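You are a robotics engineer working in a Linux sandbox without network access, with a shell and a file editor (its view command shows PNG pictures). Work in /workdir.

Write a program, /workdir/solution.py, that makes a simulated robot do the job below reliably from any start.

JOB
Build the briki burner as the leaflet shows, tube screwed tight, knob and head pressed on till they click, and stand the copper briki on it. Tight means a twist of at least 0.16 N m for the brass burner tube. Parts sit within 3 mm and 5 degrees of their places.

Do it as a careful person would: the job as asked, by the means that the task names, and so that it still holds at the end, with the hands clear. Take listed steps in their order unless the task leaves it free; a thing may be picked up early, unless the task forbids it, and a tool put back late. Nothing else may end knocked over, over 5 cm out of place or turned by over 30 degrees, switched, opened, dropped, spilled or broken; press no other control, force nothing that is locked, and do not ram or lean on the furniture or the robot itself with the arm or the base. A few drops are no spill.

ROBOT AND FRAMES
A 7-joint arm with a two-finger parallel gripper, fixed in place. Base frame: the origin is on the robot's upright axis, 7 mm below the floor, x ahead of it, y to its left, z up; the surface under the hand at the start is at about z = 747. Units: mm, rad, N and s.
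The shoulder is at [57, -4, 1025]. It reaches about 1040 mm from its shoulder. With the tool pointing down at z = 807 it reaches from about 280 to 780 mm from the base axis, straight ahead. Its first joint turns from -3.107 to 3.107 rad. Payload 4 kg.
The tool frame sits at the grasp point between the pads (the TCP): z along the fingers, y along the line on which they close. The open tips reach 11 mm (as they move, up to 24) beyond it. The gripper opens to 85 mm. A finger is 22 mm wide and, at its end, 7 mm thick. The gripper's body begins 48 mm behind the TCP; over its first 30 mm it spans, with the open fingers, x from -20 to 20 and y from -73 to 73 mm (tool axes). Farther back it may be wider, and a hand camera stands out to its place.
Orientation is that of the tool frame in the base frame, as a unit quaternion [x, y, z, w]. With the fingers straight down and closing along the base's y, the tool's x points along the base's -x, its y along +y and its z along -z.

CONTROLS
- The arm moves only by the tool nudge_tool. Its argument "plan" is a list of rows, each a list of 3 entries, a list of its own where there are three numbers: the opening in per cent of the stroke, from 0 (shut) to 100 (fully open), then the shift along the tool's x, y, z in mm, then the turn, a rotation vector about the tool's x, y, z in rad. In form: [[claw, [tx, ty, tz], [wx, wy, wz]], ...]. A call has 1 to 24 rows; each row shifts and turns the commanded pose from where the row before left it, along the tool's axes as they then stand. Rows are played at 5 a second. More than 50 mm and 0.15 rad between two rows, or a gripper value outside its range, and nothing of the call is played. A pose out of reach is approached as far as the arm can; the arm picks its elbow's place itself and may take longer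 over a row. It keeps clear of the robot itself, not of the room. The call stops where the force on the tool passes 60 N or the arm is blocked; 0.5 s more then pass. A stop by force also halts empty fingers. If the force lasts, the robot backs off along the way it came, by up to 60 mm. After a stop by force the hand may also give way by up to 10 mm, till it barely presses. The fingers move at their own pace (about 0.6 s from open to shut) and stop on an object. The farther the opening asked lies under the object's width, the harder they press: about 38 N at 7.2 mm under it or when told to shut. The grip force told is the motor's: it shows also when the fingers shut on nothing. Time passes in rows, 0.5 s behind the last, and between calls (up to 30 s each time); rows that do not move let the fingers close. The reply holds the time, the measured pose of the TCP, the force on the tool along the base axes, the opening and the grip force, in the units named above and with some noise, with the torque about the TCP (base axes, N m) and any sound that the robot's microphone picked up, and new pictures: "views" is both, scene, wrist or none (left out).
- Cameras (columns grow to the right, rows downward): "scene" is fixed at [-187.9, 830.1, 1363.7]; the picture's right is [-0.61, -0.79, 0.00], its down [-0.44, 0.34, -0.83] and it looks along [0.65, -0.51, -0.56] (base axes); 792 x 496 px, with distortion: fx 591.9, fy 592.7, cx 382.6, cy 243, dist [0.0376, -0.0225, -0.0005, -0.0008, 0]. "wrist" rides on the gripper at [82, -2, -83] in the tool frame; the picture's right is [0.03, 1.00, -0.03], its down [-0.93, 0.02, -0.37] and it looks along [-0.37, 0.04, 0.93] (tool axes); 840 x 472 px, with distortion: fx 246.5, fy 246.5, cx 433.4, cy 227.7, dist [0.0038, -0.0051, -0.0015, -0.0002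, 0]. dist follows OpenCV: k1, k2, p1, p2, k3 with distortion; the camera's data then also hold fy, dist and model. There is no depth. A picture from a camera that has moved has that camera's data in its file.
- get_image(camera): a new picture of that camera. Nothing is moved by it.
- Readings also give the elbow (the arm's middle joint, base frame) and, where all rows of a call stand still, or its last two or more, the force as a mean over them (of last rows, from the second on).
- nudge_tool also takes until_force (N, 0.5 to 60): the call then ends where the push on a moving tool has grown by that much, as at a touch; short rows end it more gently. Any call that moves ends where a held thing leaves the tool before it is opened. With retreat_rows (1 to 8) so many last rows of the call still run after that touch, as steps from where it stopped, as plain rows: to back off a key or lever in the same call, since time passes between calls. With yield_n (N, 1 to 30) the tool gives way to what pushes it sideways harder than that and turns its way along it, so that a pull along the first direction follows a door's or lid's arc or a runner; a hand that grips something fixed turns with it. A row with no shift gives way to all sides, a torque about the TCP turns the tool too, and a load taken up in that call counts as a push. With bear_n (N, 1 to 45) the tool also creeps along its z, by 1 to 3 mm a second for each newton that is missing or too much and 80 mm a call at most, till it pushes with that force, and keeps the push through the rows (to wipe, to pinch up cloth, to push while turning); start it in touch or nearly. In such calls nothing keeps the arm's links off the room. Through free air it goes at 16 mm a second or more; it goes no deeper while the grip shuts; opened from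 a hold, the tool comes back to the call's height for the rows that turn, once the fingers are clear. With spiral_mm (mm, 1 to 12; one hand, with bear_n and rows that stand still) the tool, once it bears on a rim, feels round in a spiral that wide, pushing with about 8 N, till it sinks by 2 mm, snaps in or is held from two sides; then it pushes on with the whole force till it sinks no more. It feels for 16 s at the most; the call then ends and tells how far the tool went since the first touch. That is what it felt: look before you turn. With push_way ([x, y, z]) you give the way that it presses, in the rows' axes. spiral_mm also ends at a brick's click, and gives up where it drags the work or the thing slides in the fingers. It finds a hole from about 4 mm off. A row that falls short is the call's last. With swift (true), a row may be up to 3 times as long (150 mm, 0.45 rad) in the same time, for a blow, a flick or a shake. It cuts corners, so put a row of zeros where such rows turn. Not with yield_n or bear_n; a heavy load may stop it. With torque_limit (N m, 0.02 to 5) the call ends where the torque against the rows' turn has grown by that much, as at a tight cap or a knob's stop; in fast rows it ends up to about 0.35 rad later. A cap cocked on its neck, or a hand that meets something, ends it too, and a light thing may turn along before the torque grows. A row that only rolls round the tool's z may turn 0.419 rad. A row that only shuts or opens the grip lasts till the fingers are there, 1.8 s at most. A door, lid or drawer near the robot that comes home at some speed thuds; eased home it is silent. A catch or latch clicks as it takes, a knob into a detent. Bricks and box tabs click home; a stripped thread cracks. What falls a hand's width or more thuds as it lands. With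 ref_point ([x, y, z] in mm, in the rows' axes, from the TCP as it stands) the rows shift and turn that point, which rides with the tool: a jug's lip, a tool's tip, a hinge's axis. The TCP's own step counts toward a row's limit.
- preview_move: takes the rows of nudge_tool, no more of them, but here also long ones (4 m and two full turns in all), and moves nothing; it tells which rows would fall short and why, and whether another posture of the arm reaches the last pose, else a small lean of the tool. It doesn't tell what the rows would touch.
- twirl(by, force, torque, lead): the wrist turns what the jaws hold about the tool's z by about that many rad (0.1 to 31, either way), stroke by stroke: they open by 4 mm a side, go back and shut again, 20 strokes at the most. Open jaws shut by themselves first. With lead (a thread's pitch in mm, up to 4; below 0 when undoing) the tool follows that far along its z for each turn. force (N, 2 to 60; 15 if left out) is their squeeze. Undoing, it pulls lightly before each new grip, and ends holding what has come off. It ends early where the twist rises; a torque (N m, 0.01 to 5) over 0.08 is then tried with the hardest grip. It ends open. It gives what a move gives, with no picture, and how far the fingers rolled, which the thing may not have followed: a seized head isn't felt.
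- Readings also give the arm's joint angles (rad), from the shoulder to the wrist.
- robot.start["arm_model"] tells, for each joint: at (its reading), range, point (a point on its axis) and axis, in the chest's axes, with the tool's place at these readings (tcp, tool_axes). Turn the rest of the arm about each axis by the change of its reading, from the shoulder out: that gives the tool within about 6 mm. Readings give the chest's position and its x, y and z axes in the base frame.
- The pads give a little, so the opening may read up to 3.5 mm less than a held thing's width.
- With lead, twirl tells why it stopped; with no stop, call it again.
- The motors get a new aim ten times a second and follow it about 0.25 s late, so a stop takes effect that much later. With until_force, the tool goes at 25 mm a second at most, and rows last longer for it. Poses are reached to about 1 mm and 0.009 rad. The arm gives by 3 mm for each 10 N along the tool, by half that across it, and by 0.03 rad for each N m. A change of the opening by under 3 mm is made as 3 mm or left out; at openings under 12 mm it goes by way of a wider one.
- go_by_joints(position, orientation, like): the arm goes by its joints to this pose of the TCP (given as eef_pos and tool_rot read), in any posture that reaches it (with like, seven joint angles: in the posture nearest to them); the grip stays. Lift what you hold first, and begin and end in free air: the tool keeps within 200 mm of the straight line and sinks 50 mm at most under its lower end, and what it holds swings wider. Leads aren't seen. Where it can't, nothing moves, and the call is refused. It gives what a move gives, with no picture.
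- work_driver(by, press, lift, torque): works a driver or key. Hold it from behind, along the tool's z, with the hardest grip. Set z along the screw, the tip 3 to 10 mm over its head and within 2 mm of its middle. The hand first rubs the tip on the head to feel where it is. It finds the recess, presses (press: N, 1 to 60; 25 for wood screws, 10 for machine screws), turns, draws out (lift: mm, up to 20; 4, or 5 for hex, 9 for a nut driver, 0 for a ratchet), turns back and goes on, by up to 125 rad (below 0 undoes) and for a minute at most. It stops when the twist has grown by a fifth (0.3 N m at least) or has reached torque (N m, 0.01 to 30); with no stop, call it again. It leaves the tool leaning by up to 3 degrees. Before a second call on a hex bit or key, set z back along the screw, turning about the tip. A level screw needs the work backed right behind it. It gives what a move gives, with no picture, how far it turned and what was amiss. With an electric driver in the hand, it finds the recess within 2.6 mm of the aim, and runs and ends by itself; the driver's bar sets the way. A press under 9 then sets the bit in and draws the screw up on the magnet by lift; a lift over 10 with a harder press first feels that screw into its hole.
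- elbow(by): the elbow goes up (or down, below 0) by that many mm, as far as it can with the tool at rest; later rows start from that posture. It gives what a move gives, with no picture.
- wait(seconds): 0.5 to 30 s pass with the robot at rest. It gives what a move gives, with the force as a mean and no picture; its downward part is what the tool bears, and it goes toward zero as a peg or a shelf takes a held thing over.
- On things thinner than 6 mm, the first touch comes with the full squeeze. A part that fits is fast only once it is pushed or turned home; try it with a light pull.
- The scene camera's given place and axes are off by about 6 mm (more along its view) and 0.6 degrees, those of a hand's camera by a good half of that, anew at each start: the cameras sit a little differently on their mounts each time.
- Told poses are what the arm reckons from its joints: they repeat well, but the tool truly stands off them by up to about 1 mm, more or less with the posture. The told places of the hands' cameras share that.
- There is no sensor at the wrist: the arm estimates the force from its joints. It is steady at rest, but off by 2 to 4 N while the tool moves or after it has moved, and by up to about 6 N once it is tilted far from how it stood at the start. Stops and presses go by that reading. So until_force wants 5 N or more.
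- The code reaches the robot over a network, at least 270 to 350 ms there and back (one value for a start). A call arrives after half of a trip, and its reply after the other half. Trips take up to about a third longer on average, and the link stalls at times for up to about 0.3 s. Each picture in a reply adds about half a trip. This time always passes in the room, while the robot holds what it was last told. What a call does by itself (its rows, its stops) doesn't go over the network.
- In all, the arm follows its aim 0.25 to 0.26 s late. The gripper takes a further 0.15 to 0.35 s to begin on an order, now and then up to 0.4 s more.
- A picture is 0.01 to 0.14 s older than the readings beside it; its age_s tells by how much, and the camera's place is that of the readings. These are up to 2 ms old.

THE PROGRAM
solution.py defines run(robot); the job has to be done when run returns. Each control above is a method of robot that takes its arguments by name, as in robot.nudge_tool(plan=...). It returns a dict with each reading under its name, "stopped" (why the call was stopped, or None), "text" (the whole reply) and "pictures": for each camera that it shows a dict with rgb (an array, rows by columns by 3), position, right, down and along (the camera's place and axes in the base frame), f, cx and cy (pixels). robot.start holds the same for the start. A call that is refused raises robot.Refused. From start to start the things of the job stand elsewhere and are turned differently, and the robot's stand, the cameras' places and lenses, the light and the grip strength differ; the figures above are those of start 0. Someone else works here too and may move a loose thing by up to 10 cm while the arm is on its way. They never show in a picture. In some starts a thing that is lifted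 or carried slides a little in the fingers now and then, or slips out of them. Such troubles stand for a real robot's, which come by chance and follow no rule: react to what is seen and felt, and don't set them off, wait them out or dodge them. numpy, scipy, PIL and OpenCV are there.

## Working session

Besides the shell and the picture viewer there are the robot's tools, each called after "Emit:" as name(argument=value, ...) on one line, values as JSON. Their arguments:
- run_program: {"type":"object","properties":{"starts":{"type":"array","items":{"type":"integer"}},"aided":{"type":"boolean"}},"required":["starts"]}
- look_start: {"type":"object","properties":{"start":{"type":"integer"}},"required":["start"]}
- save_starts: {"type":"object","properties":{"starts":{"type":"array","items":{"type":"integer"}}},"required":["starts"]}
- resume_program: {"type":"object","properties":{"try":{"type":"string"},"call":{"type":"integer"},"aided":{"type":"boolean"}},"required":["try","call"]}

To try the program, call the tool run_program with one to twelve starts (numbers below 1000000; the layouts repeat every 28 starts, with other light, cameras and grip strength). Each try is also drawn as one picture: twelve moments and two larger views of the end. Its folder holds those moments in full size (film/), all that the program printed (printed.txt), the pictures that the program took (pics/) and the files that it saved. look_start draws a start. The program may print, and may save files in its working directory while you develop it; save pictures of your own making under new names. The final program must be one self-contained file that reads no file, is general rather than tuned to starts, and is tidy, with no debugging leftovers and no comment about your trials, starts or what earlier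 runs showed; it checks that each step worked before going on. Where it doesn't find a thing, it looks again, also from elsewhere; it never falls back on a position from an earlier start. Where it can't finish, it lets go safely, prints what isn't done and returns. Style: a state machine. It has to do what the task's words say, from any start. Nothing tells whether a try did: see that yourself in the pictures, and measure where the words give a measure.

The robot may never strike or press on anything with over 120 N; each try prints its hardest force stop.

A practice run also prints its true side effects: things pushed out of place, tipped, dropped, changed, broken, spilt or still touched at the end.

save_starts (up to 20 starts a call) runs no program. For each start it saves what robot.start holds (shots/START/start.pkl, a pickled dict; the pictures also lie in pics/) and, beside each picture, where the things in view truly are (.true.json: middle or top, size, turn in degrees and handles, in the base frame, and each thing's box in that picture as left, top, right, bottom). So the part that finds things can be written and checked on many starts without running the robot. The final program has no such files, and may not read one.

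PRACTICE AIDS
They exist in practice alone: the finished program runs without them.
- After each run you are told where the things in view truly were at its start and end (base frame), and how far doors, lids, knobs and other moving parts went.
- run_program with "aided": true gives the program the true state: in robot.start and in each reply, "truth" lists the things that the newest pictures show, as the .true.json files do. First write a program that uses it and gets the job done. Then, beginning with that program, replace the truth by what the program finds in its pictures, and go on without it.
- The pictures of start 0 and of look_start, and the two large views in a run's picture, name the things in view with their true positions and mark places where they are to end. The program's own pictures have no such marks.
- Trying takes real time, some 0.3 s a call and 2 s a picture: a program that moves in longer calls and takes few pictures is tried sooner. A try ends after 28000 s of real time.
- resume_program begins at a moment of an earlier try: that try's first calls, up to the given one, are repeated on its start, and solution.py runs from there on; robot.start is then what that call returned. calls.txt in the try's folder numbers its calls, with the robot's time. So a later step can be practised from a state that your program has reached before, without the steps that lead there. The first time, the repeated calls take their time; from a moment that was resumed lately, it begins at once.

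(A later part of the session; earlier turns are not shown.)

```bash
cd /workdir; cat src/i_job.py
```

```text
# ---------------------------------------------------------------- choosing a grasp and a target

# Where each part's foot ends up in the tank's frame, and how much higher it first meets its seat.
SEATS = {"knob": (Pose(STEM), STEM_TOP - STEM[2]),
         "tube": (Pose(BOSS_TOP * Z), STUD_TOP - BOSS_TOP),
         "shield": (Pose((BOSS_TOP + TUBE_SHOULDER) * Z), TUBE_LENGTH - TUBE_SHOULDER),
         "head": (Pose((BOSS_TOP + TUBE_SHOULDER + 2.8) * Z), TUBE_LENGTH - TUBE_SHOULDER - 2.8),
         "support": (Pose(SOCKET_FLOOR * Z), SOCKET_TOP - SOCKET_FLOOR),
         "briki": (Pose((SOCKET_FLOOR + SUPPORT_LENGTH) * Z, SOCKETS[0].R), 0.0)}
DRAWN_BACK = Pose(-22 * Z)


class Target:
    """A place for a part, and how high above it the part meets its seat."""

    def __init__(self, carrier, pose, entry=0.0):
        self.place, self.carrier, self.entry = (carrier, pose), carrier, entry


class Planner:
    """Works out how to take one part and where to put it. Targets come as (cost, target), the cheapest first."""

    def __init__(self, hand, part):
        self.hand, self.bench, self.kinematics = hand, hand.bench, hand.kinematics
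        self.part, self.kind = part, kind_of(part)
        self.shunned, self.stops = [], {}

    def room(self):
        return self.hand.room(self.part, *(["shield", "tube"] if self.kind == "head" else []))

    def seats(self):
        """Targets that have the part in its place on the burner."""
        bench = self.bench
        seat, entry = SEATS[self.kind]
        if self.kind == "support":
            poses = [bench.sized(socket @ seat) for socket in SOCKETS]
            options = [(0, pose) for pose in poses if bench.is_vacant("tank", pose, self.part)]
        else:
            yaws = sorted(np.radians(np.arange(-180, 180, 15)), key=abs)
            weight = 2.0 if self.kind == "briki" else 0.0
            options = [(weight * np.sqrt(abs(yaw)), bench.sized(seat) @ Pose(R=about_z(yaw))) for yaw in yaws]
        return [(cost, Target("tank", pose, bench.scale * entry)) for cost, pose in options]

    def stands(self):
        """Targets that have the part upright, to be taken anew."""
        bench = self.bench
        if self.kind == "support":
            return [(0, Target("block", pose, bench.scale * (BLOCK_TOP - SLOT_FLOOR)))
                    for ways in bench.slots(0) for pose in ways if bench.is_vacant("block", pose, None)]
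        return [(cost, Target(None, Pose(spot, about_z(yaw)))) for cost, spot in self.hand.free_spots(self.part)
                for yaw in np.radians(np.arange(0, 360, 20))]

    def beds(self):
        """Targets that have the part lying, to be taken anew from another side."""
        bench, options = self.bench, []
        rests = [bench.sized(rest) for rest in BEDS.get(self.kind, RESTS[self.kind]) if abs(rest.axis[2]) < 0.5]
        yaws = np.outer((1.9, 2.4, 1.5, 2.9, 1.0), (1, -1)).ravel()
        for (cost, spot), rest, yaw in itertools.product(self.hand.free_spots(self.part), rests, yaws):
            pose = Pose(spot, about_z(self.kinematics.outward(spot) + yaw - bearing(rest.axis))) @ rest
            pose += (spot - pose(bench.shape(self.part).probes.mean(0))) * [1, 1, 0]
            options.append((cost, Target(None, pose)))
        return options

    def stages(self):
        """Where the part can be taken, the best first: a method that lists targets, and how slanted a grasp may be."""
        return [(self.seats, {"tube": 0.01, "head": 0.3}.get(self.kind, 0.7)), (self.stands, 1.2), (self.beds, np.pi)]

    def awkwardness(self, target):
        """A cost for a stop on the way from which the part is hard to take on to the next stage."""
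        pose = self.bench.pose_at(*target.place)
        key = (*pose.p.round(), 0 if is_round(self.kind, pose) else pose.R.round(2).tobytes())
        if target.carrier != "tank" and key not in self.stops:
            targets, greatest_slant = self.stages()[int(pose.tilt > 1)]
            usual = 1 + pose.tilt
            self.stops[key] = np.clip(self.best_grasp(pose, targets(), greatest_slant, usual)[0] - usual, 0, 10)
        return self.stops.get(key, 0.0)

    def best_target(self, targets, hold, width, room):
        def hardship(target):
            tool = self.bench.pose_at(*target.place) @ hold.inverse()
            cost = room.hardship([tool, tool @ DRAWN_BACK, tool + (target.entry + 25) * Z], min(STROKE, width + 6))
            return cost if cost == np.inf else cost + self.awkwardness(target)

        return cheapest(targets, hardship)

    def best_grasp(self, pose, targets, greatest_slant, enough=0.0):
        """The cost of taking the part from a pose to one of the targets, and the grasp for it."""
        bench, room, shape = self.bench, self.room(), self.bench.shape(self.part)
        onward = {}

        def hardship(grasp):
            tool = pose @ grasp.tool
            cost = room.hardship([tool, tool + 45 * Z], grasp.opening)
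            if cost == np.inf:
                return cost
            balls = hand_balls(round(grasp.opening))
            if (shape.distance(grasp.tool(balls[:, :3])) - balls[:, 3]).min() < 0.5:
                return np.inf
            alike = tuple(grasp.tool.R[2].round(2)) if self.kind in ROUND and pose.tilt < 3 else grasp
            if alike not in onward:
                onward[alike] = self.best_target(targets, grasp.tool.inverse(), grasp.width, room)[0]
            return cost + onward[alike] + sum(norm(turn_of(tool.R.T @ other)) < 0.5 for other in self.shunned)

        grasps = grasps_of(self.kind, pose, bench.scale, bench.table)
        return cheapest([(grasp.cost, grasp) for grasp in grasps if grasp.slant <= greatest_slant], hardship, enough)

    def way(self):
        """A grasp, and the method that lists its targets: the seat if it can be reached, else a stop on the way."""
        self.stops = {}
        for targets, greatest_slant in self.stages():
            cost, grasp = self.best_grasp(self.bench.pose(self.part), targets(), greatest_slant)
            dbg('grasp', targets.__name__, '%.2f' % cost, grasp and '%.2f' % grasp.slant)
            if cost < np.inf:
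                return grasp, targets
        raise Setback("there is no way to take it")


# ---------------------------------------------------------------- the job

STEPS = ["knob", "tube", "shield", "head", *SUPPORTS, "briki"]
PRESSED = ("knob", "head")
SEATED = 0.1  # N m: the twist that tells that the tube has run down its thread
TIGHT = 0.2  # N m: the twist that the job asks for, and a margin
THREAD = 24.0  # rad from the thread's start to its end
PATIENCE = 16


class Job:
    """The state machine. Each state is a method that returns the next state."""

    def __init__(self, robot):
        self.bench = Bench()
        self.hand = Hand(robot, self.bench)
        self.arm, self.kinematics = self.hand.arm, self.hand.kinematics
        self.todo = list(STEPS)
        self.planner = Planner(self.hand, self.todo[0])
        self.survey_offsets = itertools.cycle((0, 12, -12))
        self.overview = self.grasp = self.targets = self.target = None
        self.is_measured = self.is_fast = False
        self.tries = self.misses = self.screwed = 0

    def run(self):
        state = self.survey
        while state:
            dbg('STATE', state.__name__, self.part)
            try:
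                state = state()
            except Setback as setback:
                print(f"{self.part}: {setback}")
                self.tries += 1
                state = self.recover if self.tries < PATIENCE else self.give_up

    @property
    def part(self):
        return self.planner.part

    @property
    def kind(self):
        return self.planner.kind

    @property
    def goal(self):
        """The part's pose at its target."""
        return self.bench.pose_at(*self.target.place)

    @property
    def height(self):
        """How far the part in the hand is above its target."""
        return self.hand.carried().p[2] - self.goal.p[2]

    # ------------------------------------------------------------ getting to know the bench

    def survey(self):
        self.overview = self.hand.survey(next(self.survey_offsets))
        return self.take_stock if self.is_measured else self.measure

    def measure(self):
        """Looks at the tank from all round and touches the table, for the scale, the camera's mount and the height."""
        bench, hand = self.bench, self.hand
        tank = bench.spot_drum(self.overview, bench.centre, SEARCH_REACH, rise=20, sizes=(0.93, 1, 1.07))
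        if tank is None:
            raise Setback("the tank was not found")
        bench.put("tank", tank)
        bench.clutter = Clutter(self.overview, bench.centre, [])
        top, aside = tank.p + 70 * Z, heading(self.kinematics.outward(tank.p) + TAU / 4)
        views = [hand.look_at(top + shift * aside, distance, turn_by, slant) for shift, distance, turn_by, slant
                 in ((0, 270, 0, 0.3), (80, 190, 0, 0.5), (0, 190, 2, 0), (-80, 180, 0, 0), (0, 190, -2, 0))]
        tank, scale = calibrate(views, tank, bench.scale, 30)
        bench.centre[2] = tank.p[2]
        bench.centre[2] = hand.touch_table()
        tank, scale = calibrate(views, Pose(bench.below(tank.p)), scale, 0)
        bench.rescale(scale)
        bench.put("tank", tank)
        self.is_measured = True
        return self.take_stock

    def take_stock(self):
        """Finds the parts that are still to be fitted; everything else is clutter."""
        bench, views = self.bench, self.overview
        for name in self.todo:
            bench.places.pop(name, None)
        if self.tries:
            bench.spot("tank", views, bench.centre, SEARCH_REACH)
        if bench.spot("block", views, bench.centre, SEARCH_REACH):
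            bench.spot_supports([name for name in SUPPORTS if name in self.todo], views)
        for name in reversed(self.todo):
            if name not in bench.places:
                may_be_upset = self.tries and kind_of(name) == self.kind
                bench.spot(name, views, bench.centre, SEARCH_REACH, may_be_upset=may_be_upset)
        for name, prop in itertools.product(self.todo, ("block", "tank", "briki")):
            if name not in bench.places and prop in bench.places:
                bench.spot_propped(name, views, bench.middle(prop))
        bench.clutter = Clutter(views, bench.centre, bench.solids(bench.places))
        return self.choose

    # ------------------------------------------------------------ fitting a part

    def choose(self):
        """Plans how to take the part. A fallen support waits till the others have left the block."""
        self.tries += 1
        if self.tries > PATIENCE:
            return self.give_up
        if self.kind == "support" and self.part not in self.bench.riders("tank") + self.bench.riders("block"):
            self.planner.part = next(iter(self.bench.riders("block")), self.part)
        if self.part not in self.bench.places:
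            raise Setback("it was not found")
        self.grasp, self.targets = self.planner.way()
        return self.approach

    def approach(self):
        """Comes down over the part and measures it twice on the way."""
        self.arm.grip(self.grasp.opening)
        for go, rise in ((self.hand.travel, 110), (self.arm.move, 45)):
            go(self.kinematics.raised(self.bench.pose(self.part) @ self.grasp.tool, rise))
            if not self.hand.sight(self.part):
                raise Setback("it is no longer where it was seen")
        return self.pick

    def pick(self):
        bench, hand, arm = self.bench, self.hand, self.arm
        tool = bench.pose(self.part) @ self.grasp.tool
        arm.move(tool + 35 * Z)
        if arm.feel(tool, 10) and arm.pose.p[2] > tool.p[2] + 2.5:
            self.planner.shunned.append(tool.R)
            raise Setback("the fingers met something on the way down")
        arm.grip(0)
        if abs(arm.width - self.grasp.width) > 4.5:
            self.planner.shunned.append(tool.R)
            arm.grip(max(self.grasp.opening, arm.width + 8))
            raise Setback("the fingers did not close on it")
        hand.take(self.part, self.grasp)
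        self.target, self.misses, self.screwed = None, 0, 0
        self.is_fast = arm.clicked = False
        arm.rise(45)
        return self.carry

    def carry(self):
        """Takes the part over its target, above everything that may have been moved meanwhile."""
        bench, hand, planner = self.bench, self.hand, self.planner
        self.target = planner.best_target(self.targets(), hand.hold, self.arm.width, planner.room())[1]
        if self.target is None:
            raise Setback("there is no way to put it there")
        rise = max(bench.top(*bench.places) + 20 - self.goal.p[2], self.target.entry + 25)
        hand.travel(self.kinematics.raised(self.goal @ hand.hold.inverse(), rise))
        if self.target.carrier and not hand.sight(self.target.carrier):
            raise Setback(f"the {self.target.carrier} is no longer where it was seen")
        return self.lower

    def lower(self):
        """Lowers the part till it touches; where it has met the rim of its seat, feels round for the way in."""
        hand, arm, target = self.hand, self.arm, self.target
        above = self.goal @ hand.hold.inverse() + (target.entry + 20) * Z
        is_far = norm(above.p - arm.pose.p) > 20
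        is_early = arm.feel(above, 9, 5)
        if target.carrier and is_far and not hand.sight(target.carrier):
            raise Setback(f"the {target.carrier} is no longer where it was seen")
        tool = self.goal @ hand.hold.inverse()
        if not is_early:
            arm.feel(tool + (target.entry + 14) * Z)
        for _ in range(2):
            if self.height > target.entry + 2:
                arm.feel(tool + -8 * Z)
        dbg('height %.1f entry %.1f' % (self.height, target.entry), truth_of=hand)
        if target.entry and self.height > target.entry - 1.5 and not arm.clicked:
            arm.bear(12, spiral_mm=3 + 3 * self.misses)
            dbg('height %.1f' % self.height, truth_of=hand)
            if self.height > target.entry - 1.5 and "sank" not in str(arm.reply["stopped"]) and not arm.clicked:
                self.misses += 2 * (self.height > target.entry + 15)
                raise Setback("it did not go into its seat")
        if target.carrier == "tank" and self.kind == "tube":
            return self.screw
        if target.carrier == "tank" and self.kind in PRESSED:
            arm.push(12)
            self.is_fast = arm.clicked
        return self.release

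    def release(self):
        """Lets go, draws the fingers back, and rises."""
        arm = self.arm
        arm.grip(self.grasp.width + 6)
        self.hand.leave(self.target.place)
        if self.grasp.slant > 0.7:
            arm.move(arm.aim @ DRAWN_BACK, 12)
        arm.rise(50)
        if self.target.carrier == "tank":
            return self.check
        return self.find if self.target.carrier or self.goal.tilt > 1 else self.choose

    def screw(self):
        """Turns the tube down on its stud till it is tight. If it binds early it is cocked, and is undone again."""
        hand, arm = self.hand, self.arm
        if not hand.load:
            tool = self.goal @ self.grasp.tool + 3 * Z
            arm.grip(self.grasp.opening)
            hand.travel(tool + 50 * Z)
            arm.feel(tool, 10)
            arm.grip(0)
        arm.bear(10)
        hand.leave(self.target.place)
        for _ in range(3):
            angle, twist = arm.twirl(20, SEATED)
            self.screwed += angle
            if twist:
                twist = self.tighten()
                break
        print(f"tube: turned by {self.screwed:.0f} rad, to a twist of {twist:.2f} N m")
        self.is_fast = twist > TIGHT and self.screwed > THREAD / 2
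        if twist > TIGHT and not self.is_fast:
            self.screwed = max(0, self.screwed + arm.twirl(-self.screwed - 2)[0])
        arm.grip(self.grasp.opening)
        arm.rise(50)
        hand.find("tank")
        return self.check

    def tighten(self):
        """Gives the seated tube a short last turn, and tells the twist.

        If the pads or the tank slip, takes the tube by its knurl and presses the tank onto the table.
        """
        arm, width = self.arm, 2 * KNURL_RADIUS * self.bench.scale
        twist = arm.twirl(0.45)[1]
        if twist > TIGHT:
            return twist
        arm.grip(width + 9)
        arm.feel(arm.pose + (self.goal.p[2] + 9 * self.bench.scale + tip_reach(width) - arm.pose.p[2]) * Z, 8)
        return arm.wrench()

    def press(self):
        """Pushes the part home with the shut finger tips."""
        bench, hand, arm = self.bench, self.hand, self.arm
        top = self.goal.p + bench.shape(self.part).corners[:, 2].max() * Z
        tool = hand.pressing([(0, top)], self.planner.room())
        arm.grip(0)
        hand.travel(tool + 35 * Z)
        arm.feel(tool + -6 * Z)
        arm.push(50)
        dbg('pressed', arm.pose.p[2] - tool.p[2], arm.clicked)
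        self.is_fast = arm.clicked or abs(arm.pose.p[2] - tool.p[2]) < 1.2
        arm.rise(50)
        return self.check

    def check(self):
        """Looks whether the part sits in its place, and sees to what is still amiss."""
        bench, seen = self.bench, self.hand.confirm(self.part)
        if seen is None:
            bench.put(self.part, Pose(bench.below(self.goal.p)))
            raise Setback("it is not in its place")
        off = seen.p - self.goal.p
        dbg('check', off, self.is_fast)
        if self.kind in PRESSED:
            remedy = None if self.is_fast else self.press
        elif self.kind == "tube":
            remedy = None if self.is_fast else self.screw
        elif self.kind == "briki":
            is_askew = abs(wrap(seen.yaw - self.goal.yaw)) > 0.07 and self.tries < 5
            remedy = None if norm(off) < 2.0 and not is_askew else self.choose
        else:
            remedy = None if off[2] < self.target.entry / 2 else self.choose
        if remedy is None:
            return self.go_on
        bench.put(self.part, seen, "tank")
        self.tries += 1
        return remedy if self.tries < PATIENCE else self.give_up

    def go_on(self):
        print(f"{self.part}: {'clicked home' if self.arm.clicked else 'in its place'}")
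        self.bench.places[self.part] = self.target.place
        self.todo.remove(self.part)
        if not self.todo:
            return self.finish
        self.planner, self.tries = Planner(self.hand, self.todo[0]), 0
        return self.choose

    # ------------------------------------------------------------ setbacks and the end

    def recover(self):
        """Backs off, and goes on from what the fingers tell."""
        bench, hand, arm = self.bench, self.hand, self.arm
        if hand.load:
            with contextlib.suppress(Setback):
                arm.grip(0)
        if hand.load and arm.width < self.grasp.width / 2:
            where = (arm.last_holding + arm.pose.p) / 2
            is_over_seat = self.target and self.target.carrier == "tank" and norm((where - self.goal.p)[:2]) < 20
            hand.leave(self.target.place if is_over_seat else (None, Pose(bench.below(where))))
        arm.rise(np.clip(bench.table + 300 - arm.pose.p[2], 0, 50))
        if not self.is_measured:
            return self.survey
        if not hand.load:
            return self.find
        self.misses += 1
        if self.target and self.target.carrier and not hand.find(self.target.carrier) or self.misses > 2:
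            self.targets = self.planner.stands if self.targets == self.planner.seats else self.planner.beds
            self.misses = 0
        return self.carry

    def find(self):
        """Looks for the part round its last place from several sides, then all over the bench."""
        bench, hand = self.bench, self.hand
        if self.part not in bench.places or self.tries % 6 == 0:
            return self.survey
        if bench.carrier(self.part) == "tank":
            hand.find("tank")
            return self.check
        if bench.carrier(self.part) != "block":
            return self.choose if hand.find(self.part) else self.survey
        if not hand.find("block"):
            return self.survey
        bench.spot_supports(bench.riders("block"), list(itertools.islice(hand.looks_round("block"), 2)))
        return self.choose

    def give_up(self):
        """Puts down what the hand holds."""
        hand, arm = self.hand, self.arm
        if hand.load:
            self.targets = self.planner.stands
            with contextlib.suppress(Setback):
                self.carry()
            with contextlib.suppress(Setback):
                arm.feel(Pose(self.bench.below(arm.pose.p), arm.pose.R))
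                arm.grip(self.grasp.opening)
        return self.finish

    def finish(self):
        with contextlib.suppress(Setback):
            self.arm.rise(np.clip(self.bench.table + 400 - self.arm.pose.p[2], 0, 60))
        print(f"Not done: {', '.join(self.todo)}." if self.todo else "The burner is built and the briki stands on it.")


def run(robot):
    Job(robot).run()
```

```bash
cd /workdir; cat src/g_grasp.py src/h_hand.py
```

```text
# ---------------------------------------------------------------- grasps

class Grasp:
    """The pads' middle line runs through point along R's z, and the tips reach up to depth beyond it.

    point and R are in the frame of a part that stands at pose; the tips keep above the height floor.
    """

    def __init__(self, pose, floor, point, R, width, depth, least, play=18.0, cost=0.0):
        self.width, self.opening = width, min(STROKE, width + play)
        self.slant = np.arccos(np.clip(-R[2, 2], -1, 1))
        down = -(pose.R @ R)[2]
        lowest = pose(point)[2] - 11 * abs(down[0]) - (self.opening / 2 + 7.5) * abs(down[1])
        reach = min(depth, (lowest - floor) / max(down[2], 0.1))
        self.is_sound = reach >= least and down[2] > 0.5 and abs(down[1]) < (0.7 if width < 15 else 0.3)
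        self.tool = Pose(point + R[:, 2] * (reach - tip_reach(width)), R)
        self.cost = cost + 0.3 * self.slant + 1.5 * abs(down[1]) + 0.7 * np.arccos(min(down[2], 1))


def grasps_of(kind, pose, scale, table):
    """The ways to take a part that stands at pose, the best first."""
    def turned(yaws, slants):
        return [fingers_down(yaw) @ about_y(slant) for yaw in np.radians(yaws) for slant in np.radians(slants)]

    all_round, any_slant, s = np.arange(0, 360, 15), np.arange(-180, 180, 7.5), scale
    if kind == "support":
        holds = (((1, 0, 73), 14, 0), ((-2, 0, 84), 14, 0.5), ((0, 0, 73), 2, 1), ((0, 0, 45), 2, 1.5),
                 ((0, 0, 20), 2, 2))
        width, least = SUPPORT_THICKNESS * s, 8 - 7 * pose.tilt
        found = [Grasp(pose, table + 1.5, s * np.array(point), R, width, depth, least, 18, cost)
                 for R in turned((0, 180), any_slant) for point, depth, cost in holds]
        for R in turned((90, 270), any_slant):
            # One that lies flat is too thin for slanted pads, but for their lower corners.
            aside = 10 * np.sign((pose.R @ R)[2, 0].round(2)) * R[:, 0] * (abs(pose.R[2, 1]) > 0.9)
            holds = (((0, 0, 68), 12.7, 9, 1), ((0, 0, 68), 12.7, 0.5, 1.5), ((-14.75, 0, 91), 42.2, 9, 2),
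                     ((0, 0, 25), 12.7, 9, 2.5))
            found += [Grasp(pose, table + 1, s * np.array(point) + aside, R, width * s, depth, 0, 14, cost)
                      for point, width, depth, cost in holds]
    elif kind == "briki" and pose.tilt < 1:
        found = [Grasp(pose, table + 3, s * 77 * Z, R, 2 * BRIKI_RIM * s, 14, 8, 20, 0.5 * abs(R[1, 1]))
                 for R in turned(all_round, any_slant)]
    elif kind == "briki":
        found = [Grasp(pose, table + 3, s * 20 * Z, R, 77.5 * s, 12, 5) for R in turned(all_round, any_slant)]
    else:
        height, width, depth, least = {"knob": (12 * s, 27 * s, 7, 0), "head": (15.5 * s, 35.8 * s, 10, 3),
                                       "shield": (11 * s, 80.6 * s, 8, 0),
                                       "tube": (16 * s + 15.5, 21.2 * s, 9, -2)}[kind]
        if pose.tilt > 3:
            height, width = 4 * s, width - 2.6 * s * (kind == "head")
        yaws = all_round if abs(pose.axis[2]) > 0.9 else np.add.outer((0, 180), np.arange(-16, 17, 4)).ravel()
        found = [Grasp(pose, table + 1.5, height * Z, R, width, depth, least) for R in turned(yaws, any_slant)]
    return sorted((grasp for grasp in found if grasp.is_sound), key=lambda grasp: grasp.cost)


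def cheapest(options, hardship, enough=0.0):
    """Of (cost, option) pairs in rising order, the one with the least cost plus hardship, or with little enough."""
    least, best = np.inf, None
    for cost, option in options:
        if least <= max(cost, enough):
            break
        total = cost + hardship(option)
        if total < least:
            least, best = total, option
    return least, best


# ---------------------------------------------------------------- going about and looking

def aimed(target, yaw, slant, distance):
    """The tool's pose that has the hand camera looking at target."""
    R = fingers_down(yaw) @ about_y(slant)
    return Pose(target - R @ (CAMERA_IN_TOOL + distance * about_y(-0.3)[:, 2]), R)


class Hand:
    """Takes the hand about the bench clear of everything, and keeps the bench's places up to date."""

    SURVEY = ((38, 520), (10, 520), (12, 720), (36, 720), (60, 720), (66, 520))

    def __init__(self, robot, bench):
        self.robot, self.bench = robot, bench
        self.arm = Arm(robot)
        self.kinematics = self.arm.kinematics
        self.load = None
        self.hold = None

    def room(self, *without):
        return Room(self.bench, self.kinematics, without)

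    def carried(self):
        return self.arm.pose @ self.hold

    def take(self, name, grasp):
        """Notes that a thing is in the fingers, which have centred it between them."""
        hold = self.arm.pose.inverse() @ self.bench.pose(name)
        self.load, self.hold = name, hold + -hold(grasp.tool.p)[1] * Y
        del self.bench.places[name]

    def leave(self, place):
        """Notes that what was in the fingers is now at a place."""
        if self.load:
            self.bench.places[self.load] = place
        self.load = None

    def screens(self):
        return self.bench.shape(self.load).at(self.carried()) if self.load else []

    def look(self):
        picture = self.robot.get_image(camera="wrist")["pictures"]["wrist"]
        dbg(truth_of=self)
        return View(picture, self.bench.mount, self.arm.pose, self.arm.width)

    def travel(self, goal):
        """Goes to the goal: straight if it is near, else up, across by the joints, and down."""
        arm, kinematics, room = self.arm, self.kinematics, self.room()
        load = self.hold(self.bench.shape(self.load).skin[::4]) if self.load else np.zeros((1, 3))

        def is_clear(poses, margin):
            return all(min(room.clearance(pose, arm.width), room.gap(pose(load)),
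                           pose(load)[:, 2].min() - room.table) > margin for pose in poses)

        def can_swing(first, last, margin):
            way = np.linspace(first, last, int(abs((last - first) * [6, 6, 3, 4, 3, 3, 1]).max() / 0.15) + 2)
            return kinematics.leeway(last) > -0.1 and is_clear((kinematics.chain(q)[2] for q in way), margin)

        here = arm.aim
        twist = turn_of(here.R.T @ goal.R)
        line = [Pose(here.p + t * (goal.p - here.p), here.R @ turn(t * twist)) for t in np.linspace(0.1, 1, 10)]
        posture = kinematics.nearest(goal, arm.joints)
        if (norm(twist) < 0.4 and abs(posture - arm.joints).max() < 0.7 and posture[5] * arm.joints[5] > 0
                and kinematics.leeway(posture) >= 0 and is_clear(line, 10)):
            arm.move(goal)
            return
        for height in min(here.p[2], goal.p[2]) + np.arange(0, 400, 20):
            start, end = (kinematics.raised(pose, max(0, height - pose.p[2])) for pose in (here, goal))
            last = kinematics.nearest(end, kinematics.solve(goal))
            if not can_swing(kinematics.nearest(start, arm.joints), last, 18):
                continue
            arm.move(start)
            if not can_swing(arm.joints, last, 12):
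                continue
            try:
                for q in kinematics.legs(arm.joints, last)[:-1]:
                    arm.swing(kinematics.chain(q)[2], q)
                arm.swing(end, last)
            except Refusal:
                here = arm.aim
                continue
            arm.move(goal)
            return
        raise Setback("there is no clear way for the hand")

    def free_spots(self, name):
        """(cost, spot) for some bare places within easy reach; near a thing and far from the table's edge is best."""
        bench, clutter, room = self.bench, self.bench.clutter, self.room(name)
        near = bench.below(self.carried().p if self.load else bench.pose(name).p)
        options = []
        for radius, angle in itertools.product(range(420, 730, 30), np.radians(np.arange(5, 70, 3))):
            spot = bench.below(self.kinematics.shoulder + radius * heading(angle))
            gap, cell = room.gap([spot + 25 * Z], 50), clutter.cell(spot)
            if gap > 0 and clutter.elbow_room[cell] > 40:
                cost = norm(spot - near) / 400 + (room.AMPLE - gap) / 50 + ramp(clutter.to_edge[cell], 160, 40)
                options.append((cost, spot))
        apart = []
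        for cost, spot in sorted(options, key=by_rating):
            if all(norm(spot - other) > 55 for _, other in apart):
                apart.append((cost, spot))
        return apart[:10]

    def pressing(self, points, room):
        """The best pose that has the shut finger tips on one of the (cost, point) options."""
        options = []
        for (cost, point), yaw, slant in itertools.product(points, np.arange(-3, 3.1, 0.5), (0, 0.15, 0.3)):
            R = fingers_down(self.arm.pose.yaw + yaw) @ about_y(slant)
            tip = [-9 * (slant > 0), 0, tip_reach(0)]
            options.append((cost + 0.1 * abs(yaw) + 8 * slant, Pose(point - R @ tip, R)))
        pose = cheapest(sorted(options, key=by_rating),
                        lambda pose: room.hardship([pose + 4 * Z, pose + 35 * Z], 0))[1]
        if pose is None:
            raise Setback("there is no room for the fingers")
        return pose

    def touch_table(self):
        """The height of the table, by feel."""
        arm = self.arm
        touch = self.pressing(self.free_spots("tank"), self.room())
        arm.grip(0)
        self.travel(touch + 20 * Z)
        if not arm.feel(touch + -12 * Z, 6) or abs(arm.pose.p[2] - touch.p[2]) > 7:
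            raise Setback("the table was not felt where it was seen")
        height = arm.pose.p[2] - touch.p[2] + self.bench.table
        arm.rise(40)
        return height

    def viewpoint(self, target, distance, turn_by=0.0, slant=0.3):
        """A free pose that looks at target about as asked."""
        room, yaw = self.room(), self.kinematics.outward(target) + turn_by
        changes = sorted(itertools.product((0, 0.4, -0.4, 0.8, -0.8), (0, 0.15, -0.15, 0.3, -0.3), (0, 40, 80, 160)),
                         key=lambda change: abs(np.array(change)) @ [1, 2, 0.01])
        for more_yaw, more_slant, farther in changes:
            pose = self.kinematics.raised(aimed(target, yaw + more_yaw, slant + more_slant, distance + farther), 0)
            if self.kinematics.slack(pose) >= 0 and room.clearance(pose, self.arm.width) > 22:
                return pose
        raise Setback("there is no free place to look from")

    def look_at(self, target, distance, turn_by=0.0, slant=0.3):
        self.travel(self.viewpoint(target, distance, turn_by, slant))
        return self.look()

    def survey(self, offset=0):
        """Views of the whole bench from high above it."""
        arm, views = self.arm, []
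        rise = self.bench.table + 330 - arm.pose.p[2]
        if rise > 10:
            arm.move(self.kinematics.raised(arm.pose, rise))
        for angle, radius in self.SURVEY:
            yaw = np.radians(angle + offset)
            target = self.bench.below(self.kinematics.shoulder + radius * heading(yaw))
            pose = aimed(target, yaw, 0.3 if radius < 600 else 0.45, 440)
            arm.swing(pose, self.kinematics.solve(pose))
            views.append(self.look())
        return views

    def looks_round(self, name):
        """Views of a thing's place from above, then from one side after another."""
        for distance, turn_by, slant in ((260, 0, 0.3), (280, 1.2, 0), (280, -1.2, 0), (400, 0, 0.5)):
            yield self.look_at(self.bench.middle(name), distance + (90 if self.load else 0), turn_by, slant)

    def confirm(self, name):
        """The pose of a part on its seat, once the views together bear it out; None if they don't."""
        views = []
        for view in itertools.chain([self.look()], self.looks_round(name)):
            views.append(view)
            sureness, pose = self.bench.sight_seated(name, views)
            if sureness > (0.65, 0.6, 0.55, 0.55, 0.52)[len(views) - 1] and len(views) > 2 * (name == "briki"):
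                return pose
        return None

    def find(self, name):
        """Looks for a thing round its last place till it is sure of it; tells whether it is there."""
        bench, views, centre = self.bench, [], self.bench.middle(name)
        for view in self.looks_round(name):
            views.append(view)
            sureness = bench.spot(name, views[-1:] if self.load else views, bench.middle(name), 200, self.screens())
            if sureness < 0.5 and bench.spot_propped(name, views, centre):
                return True
            if sureness > (0.7, 0.5, 0.35, 0)[len(views) - 1]:
                return True
        return False

    def sight(self, name):
        """Measures a thing from where the hand is; tells whether it is still in its place."""
        view = self.look()
        if self.load == "tube":
            self.follow_slide(view)
        return self.bench.sight(name, view, self.screens())

    def follow_slide(self, view):
        """Notes how far what is in the fingers has slid down in them."""
        pose, shape = self.carried(), self.bench.shape(self.load)
        fits = [Fit([view], shape, level(pose + -slide * Z), (0.3, 0.3, 5, 0), 4) for slide in range(0, 41, 5)]
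        sureness, seen = max(((fit.quality * fit.inside, fit.pose) for fit in fits), key=by_rating)
        dbg('slide %.1f %.2f' % (pose.p[2] - seen.p[2], sureness))
        if sureness > 0.45 and pose.p[2] - seen.p[2] > 2:
            self.hold = self.arm.pose.inverse() @ seen
```

```bash
cd /workdir; cat src/f_bench.py; cat src/c_shapes.py
```

```text
# ---------------------------------------------------------------- what is known of the bench

SUPPORTS = ["support 1", "support 2", "support 3"]
ROUND = ("knob", "tube", "shield", "head")
SEARCH_CENTRE = (550.0, 330.0, 742.0)  # the middle of the area that is searched; its height is put right by touch
SEARCH_REACH = 520.0


def kind_of(name):
    return name.split()[0]


def is_round(kind, pose):
    """Whether a thing in this pose looks the same from all sides."""
    return kind in ROUND and abs(pose.axis[2]) > 0.99


def belief(fit):
    return fit.quality * fit.inside * fit.outside


class Bench:
    """The table's height, the scale of the set, and the place of each thing that is not in the hand.

    A place is the name of the thing's carrier, or None for the table, and its pose on that.
    """

    def __init__(self):
        self.centre = np.array(SEARCH_CENTRE)
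        self.mount = np.zeros(6)
        self.places = {}
        self.clutter = None
        self.rescale(0.95)

    @property
    def table(self):
        return self.centre[2]

    def rescale(self, scale):
        self.scale = scale
        self.shapes = {kind: shape.scaled(scale) for kind, shape in SHAPES.items()}

    def sized(self, pose):
        return Pose(self.scale * pose.p, pose.R)

    def shape(self, name):
        return self.shapes[kind_of(name)]

    def below(self, point):
        return np.array([point[0], point[1], self.table])

    def pose_at(self, carrier, pose):
        return self.pose(carrier) @ pose if carrier else pose

    def pose(self, name):
        return self.pose_at(*self.places[name])

    def carrier(self, name):
        return self.places[name][0]

    def put(self, name, pose, carrier=None):
        self.places[name] = carrier, self.pose(carrier).inverse() @ pose if carrier else pose

    def riders(self, carrier):
        return [name for name in self.places if self.carrier(name) == carrier]

    def is_vacant(self, carrier, pose, name):
        """Whether no other thing than the named one is at a place."""
        return all(norm(self.places[other][1].p - pose.p) > 12 for other in self.riders(carrier) if other != name)

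    def host(self, name, pose):
        """The name of what a thing at this pose would be stuck in; None if it has room."""
        probes = pose(self.shape(name).probes)
        for other in self.riders(None):
            if other != name and self.shape(other).distance(self.pose(other).inverse()(probes)).min() < -2:
                return other
        return None

    def solids(self, names):
        return [solid for name in names for solid in self.shape(name).at(self.pose(name))]

    def skins(self, without):
        """Points on the surfaces of all things but the named ones."""
        skins = [self.pose(name)(self.shape(name).skin) for name in self.places if name not in without]
        return np.vstack([np.zeros((0, 3)), *skins])

    def middle(self, name):
        return self.pose(name)(self.shape(name).probes.mean(0))

    def top(self, *names):
        return np.vstack(self.solids(names))[:, 2].max()

    def slots(self, lean):
        """The poses in which a support can stand in the block: for each slot, both ways round."""
        return [[self.sized(Pose([0, k * SLOT_PITCH, SLOT_FLOOR], about_z(yaw) @ about_y(lean)))
                 for yaw in (0, np.pi)] for k in (-1, 0, 1)]

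    # ------------------------------------------------------------ measuring a thing where it was last seen

    def faced(self, name, views, pose):
        """The pose, with the handle put right if it is that of the briki standing up."""
        if name == "briki" and pose.tilt < 0.1:
            return face_briki(nearest_views(views, pose.p + 70 * Z), pose, self.scale)
        return pose

    def sight(self, name, view, screens=()):
        """Measures a thing where it was last seen; tells whether it is there."""
        pose, screens = self.faced(name, [view], self.pose(name)), [*screens, *self.solids(self.riders(name))]
        if name == "tank":
            return self.sight_tank([view], screens, 0.01) > 0
        if self.carrier(name) == "block":
            return self.sight("block", view) and self.slotted([view], self.pose(name)) > 0.3
        turns = not is_round(kind_of(name), pose)
        for _ in range(3):
            fit = Fit([view], self.shape(name), level(pose), (4, 4, 0, 0.05 * turns), 8, screens)
            pose = fit.pose
            if norm(fit.values) < 4 or fit.inside < 0.3:
                break
        dbg('sight', name, fit.values, 'q %.2f in %.2f shown %.2f' % (fit.quality, fit.inside, fit.shown), err=(self, name, fit.pose))
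        if fit.quality * fit.inside < {"block": 0.5, "head": 0.35}.get(name, 0.2):
            return False
        self.put(name, fit.pose, self.carrier(name))
        return True

    def sight_tank(self, views, screens, play):
        """Measures the tank by its sockets, with so much play in its turn; tells how many points bear it out.

        Where the sockets are hidden, the tank's outline tells whether it has stayed.
        """
        place = level(self.pose("tank"))
        fit = Fit(views, self.shapes["sockets"], place, (3, 3, 0, play), 5, screens)
        dbg('tank', fit.values, 'q %.2f n %d shown %.2f' % (fit.quality, fit.count, fit.shown), err=(self, "tank", fit.pose))
        if fit.count < 20:
            fit = Fit(views, self.shapes["drum"], place, (5, 5, 0, 0), 5, screens)
            dbg('drum', fit.values, 'q %.2f n %d in %.2f' % (fit.quality, fit.count, fit.inside))
            return int(fit.quality * fit.inside > 0.25 and norm(fit.values) < 3)
        if fit.quality < 0.7:
            return 0
        self.put("tank", fit.pose)
        return fit.quality * fit.count

    def sight_seated(self, name, views):
        """How well views bear out a part on or just above its seat, from 0 to 1, and its pose."""
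        kind, shape = kind_of(name), self.shape(name)
        if kind == "support":
            shape = shape.above(self.scale * (SOCKET_TOP - SOCKET_FLOOR + 5))
        spread = (4, 4, 0, 0.02) if kind == "briki" else (0.5, 0.5, 6, 0)
        fit = Fit(views, shape, level(self.faced(name, views, self.pose(name))), spread, 6)
        dbg('seated', name, fit.values, 'q %.2f in %.2f shown %.2f' % (fit.quality, fit.inside, fit.shown), len(views), err=(self, name, fit.pose))
        return fit.quality * fit.inside * (fit.shown > 0.3), fit.pose

    def slotted(self, views, pose):
        """How well views bear out a support that stands in the block at this pose, or leans aside from it."""
        shape = self.shapes["support"].above(self.scale * (BLOCK_TOP - SLOT_FLOOR + 6))
        fits = [Fit(views, shape, level(pose @ Pose(R=turn(lean * X))), (1, 1, 1, 0.03), 3)
                for lean in (0, -0.06, 0.06)]
        return max(fit.quality * fit.inside for fit in fits)

    # ------------------------------------------------------------ searching

    def spot(self, name, views, centre, reach, screens=(), may_be_upset=True):
        """Searches views for a thing resting within reach of centre; tells how sure it is of it, from 0 to 1."""
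        if name == "tank":
            return float(self.spot_tank(views, centre, reach, screens))
        kind, centre, options = kind_of(name), self.below(centre), []
        for number, rest in enumerate(RESTS[kind]):
            weight = 0.85 if number and kind in ("knob", "shield", "head") else 1
            for fit in search(views, self.shape(name), self.sized(rest), centre, reach, is_round(kind, rest)):
                is_nut = kind == "head" and not number and self.is_pierced(views, fit.pose)
                if belief(fit) > 0.25 and fit.shown > 0.6 and not is_nut and not self.host(name, fit.pose):
                    options.append((weight * belief(fit), fit.pose))
            if options and not may_be_upset:
                break
        dbg('spot', name, [(p.p.round().tolist(), round(np.degrees(p.tilt)), round(float(b), 2)) for b, p in sorted(options, key=by_rating)[::-1][:3]], err=options and (self, name, max(options, key=by_rating)[1]))
        sureness, pose = max(options, key=by_rating, default=(0, None))
        if options:
            self.put(name, self.faced(name, views, pose))
        return sureness

    def spot_propped(self, name, views, centre):
        """Searches views for a long thing that leans or lies on another near centre; tells whether it is there."""
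        views = nearest_views(views, centre, 4)
        if kind_of(name) not in ("support", "tube") or len(views) < 3:
            return False
        fits = search_propped(views, self.shape(name), self.below(centre), 170, self.skins([name]))
        sureness, pose = max(((fit.quality * fit.inside * (fit.shown > 0.7), fit.pose) for fit in fits), key=by_rating)
        dbg('propped', name, pose.p, round(np.degrees(pose.tilt)), '%.2f' % sureness, err=(self, name, pose))
        if sureness > 0.7:
            self.put(name, pose, self.host(name, pose) if pose.tilt < 0.2 else None)
        return sureness > 0.7

    def spot_drum(self, views, centre, reach, rise=0.0, sizes=(1,)):
        """Where the tank stands, but not how it is turned; rise and sizes allow for an unsure height and scale."""
        shapes = [self.shapes["drum"].scaled(size) for size in sizes]
        fits = [fit for shape in shapes for fit in search(views, shape, Pose(), self.below(centre), reach, True, rise)]
        best = max(fits, key=belief, default=None)
        dbg('spot drum', best and (best.pose.p, belief(best)))
        return Pose(self.below(best.pose.p)) if best and belief(best) > 0.1 else None

    def spot_tank(self, views, centre, reach, screens):
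        found = self.spot_drum(views, centre, reach)
        if not found:
            return False
        views, options = nearest_views(views, found.p + 70 * Z), []
        for pose in (Pose(found.p, self.pose("tank").R), face_tank(views, found, self.scale)):
            self.put("tank", pose)
            support = self.sight_tank(views, [*screens, *self.solids(self.riders("tank"))], 0.1)
            options.append((support * (0.8 if options else 1), self.pose("tank")))
        support, pose = max(options, key=by_rating)
        self.put("tank", pose)
        return support > 0

    def spot_supports(self, names, views):
        """Gives the names to the supports that stand in the block."""
        views = nearest_views(views, self.middle("block") + 50 * Z)
        found = [max(((self.slotted(views, self.pose_at("block", pose)), pose) for pose in ways), key=by_rating)
                 for ways in self.slots(SLOT_LEAN)]
        dbg('slots', np.array([score for score, _ in found]))
        for name in self.riders("block"):
            del self.places[name]
        places = [("block", pose) for score, pose in sorted(found, key=by_rating, reverse=True) if score > 0.4]
        self.places.update(zip([name for name in names if name not in self.places], places))

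    def is_pierced(self, views, pose):
        """Whether a round brass thing is dark in the middle, as a nut is."""
        top = pose.p + 18 * self.scale * Z
        dips = [np.median(view.colours(view.project(top + ring(8, 0, 12))[None])[..., 2])
                - view.colours(view.project(grid(top, 3, 1)))[..., 2].min() for view in nearest_views(views, top)]
        return bool(dips) and np.mean(dips) > 0.5


class Room:
    """Tells how near the robot comes to the things on the bench."""

    AMPLE = 30.0

    def __init__(self, bench, kinematics, without=()):
        self.table, self.kinematics = bench.table, kinematics
        self.trees = [(cKDTree(bench.skins(without)), 0.0), (bench.clutter.tree, 6.0)]

    def gap(self, points, radii=0.0):
        bound = np.max(radii) + self.AMPLE + 6
        return min([self.AMPLE] + [(tree.query(points, distance_upper_bound=bound)[0] - radii).min() - doubt
                                   for tree, doubt in self.trees])

    def clearance(self, pose, opening):
        """The least gap round the hand and forearm; below 0 if they touch the table."""
        q = self.kinematics.postures(pose)[0]
        balls = hand_balls(round(opening))
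        points = np.vstack([pose(balls[:, :3]), np.linspace(*self.kinematics.chain(q)[:2], 8)])
        radii = np.r_[balls[:, 3], np.full(8, 55)]
        if (points[:, 2] - radii).min() < self.table + 0.5:
            return -1.0
        return min(self.gap(points[pick], radii[pick]) for pick in (radii < 10, radii >= 10))

    def hardship(self, poses, opening):
        """A cost for taking the hand through poses; infinite if it can't be done."""
        slack = min(self.kinematics.slack(pose) for pose in poses)
        clearance = self.AMPLE
        for pose in poses:
            if slack < 0 or clearance < 2:
                break
            clearance = min(clearance, self.clearance(pose, opening))
        if slack < 0 or clearance < 2:
            return np.inf
        roll = abs(self.kinematics.solve(poses[0])[6])
        return 2 * max(0, 0.35 - slack) + 5 / clearance - 5 / self.AMPLE + 0.05 * roll


# ---------------------------------------------------------------- shapes

def ring(radius, z, count=40):
    angle = np.arange(count) * TAU / count
    return np.c_[radius * np.cos(angle), radius * np.sin(angle), np.full(count, float(z))]


def lathed(*profile):
    """A convex solid of revolution from (radius, height) pairs."""
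    return np.vstack([ring(radius, z) for radius, z in profile])


def oblong(length, width, z):
    return np.array([[-1, -1, 0], [1, -1, 0], [1, 1, 0], [-1, 1, 0]]) * [length / 2, width / 2, 0] + z * Z


def box(xs, ys, zs):
    return np.array(list(itertools.product(xs, ys, zs)), float)


def plate(outline, thickness):
    return np.array([(x, side * thickness / 2, z) for x, z in outline for side in (-1, 1)])


def rod(start, end, radius):
    """A round bar between two (x, z) points."""
    slope = about_y(np.arctan2(end[0] - start[0], end[1] - start[1]))
    return np.vstack([ring(radius, 0, 16) @ slope.T + [x, 0, z] for x, z in (start, end)])


def spread_out(points, count):
    """So many of the points, as far from each other as may be."""
    chosen, gap = [], norm(points - points.mean(0))
    for _ in range(count):
        chosen.append(points[gap.argmax()])
        gap = np.minimum(gap, norm(points - chosen[-1]))
    return np.array(chosen)


def skin_of(solids, spacing):
    """Points about so far apart on the surface of solids."""
    points = []
    for solid in solids:
        for a, b, c in solid[ConvexHull(solid).simplices]:
            u, v = np.meshgrid(*(np.linspace(0, 1, int(2 * norm(end - a) / spacing) + 2) for end in (b, c)))
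            points.append(a + np.outer(u[u + v <= 1], b - a) + np.outer(v[u + v <= 1], c - a))
    points = np.vstack([*solids, *points])
    return points[np.unique(np.rint(points / spacing), axis=0, return_index=True)[1]]


class Shape:
    """What a thing looks like, in its own frame (z up from its foot).

    solids: convex pieces, whose joint outline is looked for where it is more than floor above their lowest point.
    paint: the name of its colour.
    marks: loops on faces that look up, or at height 0 on the underside;
        each with +1 if it is brighter outside, -1 if inside, else 0.
    """

    def __init__(self, solids, paint, marks=(), floor=-1.0):
        self.solids, self.paint, self.marks, self.floor = solids, paint, marks, floor

    def scaled(self, scale):
        return Shape([scale * solid for solid in self.solids], self.paint,
                     [(scale * loop, sign) for loop, sign in self.marks], scale * self.floor)

    def above(self, floor):
        return Shape(self.solids, self.paint, self.marks, floor)

    def at(self, pose):
        return [pose(solid) for solid in self.solids]

    def corners(self):
        return np.vstack(self.solids)

    def faces(self):
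        return [np.unique(ConvexHull(solid).equations.round(4), axis=0) for solid in self.solids]

    def distance(self, points):
        """About how far points lie outside; below 0 they are inside."""
        return np.min([(points @ face[:, :3].T + face[:, 3]).max(-1) for face in self.faces], 0)

    def skin(self):
        return skin_of(self.solids, 3)

    def probes(self):
        """Points spread just under the surface."""
        low, high = self.corners.min(0), self.corners.max(0)
        points = np.random.default_rng(0).uniform(low, high, (6000, 3))
        depth, floor = -self.distance(points), min(low[2] + self.floor, high[2])
        return spread_out(points[(depth > 1.5) & (depth < 5) & (points[:, 2] > floor - 5)], 48)


# The tank's x axis points at its valve stem, a support's away from its arm, the briki's along its handle.
TANK_RADIUS, TANK_TOP = 75.0, 46.5
STEM, STEM_TOP = np.array([50.5, 0.0, 50.3]), 63.2
BOSS_TOP, STUD_TOP = 62.7, 74.7
SOCKET_FLOOR, SOCKET_TOP = 47.0, 72.2
SOCKETS = [Pose(57.9 * heading(angle), about_z(angle)) for angle in np.radians([60, 180, -60])]
KNURL_RADIUS, TUBE_SHOULDER, TUBE_LENGTH = 14.8, 45.5, 60.0
SUPPORT_LENGTH, SUPPORT_THICKNESS = 96.0, 6.3
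BLOCK_TOP, SLOT_FLOOR, SLOT_PITCH, SLOT_LEAN = 27.7, 7.6, 42.2, -0.05
BRIKI_RIM, BRIKI_HEIGHT = 31.3, 78.0

SLEEVES = [socket(box((-10, 10), (-6.8, 6.8), (TANK_TOP, SOCKET_TOP))) for socket in SOCKETS]
DRUM = lathed((TANK_RADIUS, 6), (TANK_RADIUS, 42), (74.2, 45), (71.5, TANK_TOP))
SHAPES = {
    "tank": Shape([DRUM, *SLEEVES, lathed((13, TANK_TOP), (13, BOSS_TOP), (5, STUD_TOP))], "blue"),
    "drum": Shape([DRUM], "blue", floor=14),
    "sockets": Shape(SLEEVES, "steel", [(socket(oblong(13.5, 7.15, SOCKET_TOP)), 1) for socket in SOCKETS]
                     + [(socket(oblong(19.9, 13.6, SOCKET_TOP)), -1) for socket in SOCKETS], floor=np.inf),
    "knob": Shape([lathed((13.5, 0), (13.5, 16), (12.8, 18.6), (11.5, 20))], "black", [(ring(3.4, 0), 1)]),
    "tube": Shape([lathed((KNURL_RADIUS, 0), (KNURL_RADIUS, 16)), lathed((10.6, 16), (10.6, TUBE_SHOULDER)),
                   lathed((6.3, TUBE_SHOULDER), (6.3, 58.5), (5.2, TUBE_LENGTH))], "brass"),
    "shield": Shape([lathed((40.3, 0), (40.3, 16.8))], "steel",
                    [(ring(40.3, 16.8), 0), (ring(7.35, 2.8), 0), (ring(40.3, 0), 0), (ring(7.35, 0), 0)], floor=16),
    "head": Shape([lathed((16.6, 0), (16.6, 14)), lathed((17.9, 14), (17.9, 17.3), (12, 19), (1, 20))], "brass",
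                  [(ring(17.8, 17.1), 0), (ring(16.6, 0), 0), (ring(6.7, 0), 1)], floor=15),
    "support": Shape([plate([(-6.35, 0), (6.35, 0), (6.35, 92), (2.3, 96), (-6.35, 96)], SUPPORT_THICKNESS),
                      plate([(-6.35, 84.5), (-6.35, 96), (-35.85, 96), (-35.85, 89.7)], SUPPORT_THICKNESS)], "black"),
    "block": Shape([box((-36.85, 36.85), (-63.3, 63.3), (0, BLOCK_TOP))], "wood",
                   [(oblong(73.7, 126.6, BLOCK_TOP), 0)], floor=24),
    "briki": Shape([lathed((35, 0), (38.5, 5), (39, 14), (36.5, 32), (28.5, 60)),
                    lathed((28.5, 60), (BRIKI_RIM, BRIKI_HEIGHT - 1), (BRIKI_RIM, BRIKI_HEIGHT)),
                    rod((29, 61), (46, 73), 2.7), rod((46, 73), (71, 84), 2.7), rod((71, 84), (125, 104), 6)],
                   "copper", [(ring(BRIKI_RIM - 0.6, BRIKI_HEIGHT), 0)]),
}


def resting(kind, *leans):
    """The poses of a thing on the table, for leans given as its tilt and its turn about its own axis, in degrees."""
    turns = [about_y(tilt) @ about_z(spin) for tilt, spin in np.radians(leans)]
    return [Pose(-(SHAPES[kind].corners @ R[2]).min() * Z, R) for R in turns]


# The ways in which things can rest on the table, the usual one first.
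RESTS = {
    "block": resting("block", (0, 0)),
    "knob": resting("knob", (0, 0), (90, 0), (180, 0)),
    "tube": resting("tube", (98.3, 0), (0, 0)),
    "shield": resting("shield", (0, 0), (90, 0), (180, 0)),
    "head": resting("head", (0, 0), (82, 0), (180, 0)),
    "support": resting("support", (90, 90), (90, -90), (71.8, 180), (90, 0)),
    "briki": resting("briki", (0, 0), (97, 80), (97, -80), (97, 98), (97, -98)),
}
# The poses in which some things are laid down; the knob and the head tip onto their sides from there.
BEDS = {"knob": resting("knob", (105, 0)), "head": resting("head", (100, 0)), "support": RESTS["support"][:3]}


def finger_solids(opening):
    """The fingers, their links and the palm in the tool frame."""
    tip, half = tip_reach(opening), opening / 2
    knuckle = box((-20, 20), (half + 3, half + 25), [tip - 44])
    finger = [box((-11, 11), (half, half + 7.5), (tip - 38, tip)),
              np.vstack([box((-8, 8), (half + 5, half + 11), [tip - 3]),
                         box((-11, 11), (half + 1, half + 16), [tip - 44])]),
              np.vstack([knuckle, box((-14, 14), (half + 20, half + 36), [tip - 62]),
                         box((-20, 20), (8, 66), [-85])])]
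    return finger + [solid * [1, -1, 1] for solid in finger] + [box((-21, 21), (-30, 30), (-85, -47))]


@functools.cache
def hand_balls(opening):
    """The hand as balls (x, y, z, radius) in the tool frame: fingers, links, body, cameras and wrist."""
    solids = finger_solids(opening)
    fingers, links = skin_of(solids[0:2] + solids[3:5], 5), skin_of([solids[2], *solids[5:]], 12)
    return np.vstack([np.c_[fingers, np.zeros(len(fingers))], np.c_[links, np.full(len(links), 2)],
                      [(0, 0, -z, 46) for z in range(125, 320, 30)], [(-35, 0, -120, 32), (55, 0, -115, 26)],
                      [(85, y, -95, 30) for y in (-10, 10)], [(70, y, -160, 27) for y in (-30, 0, 30)]])
```

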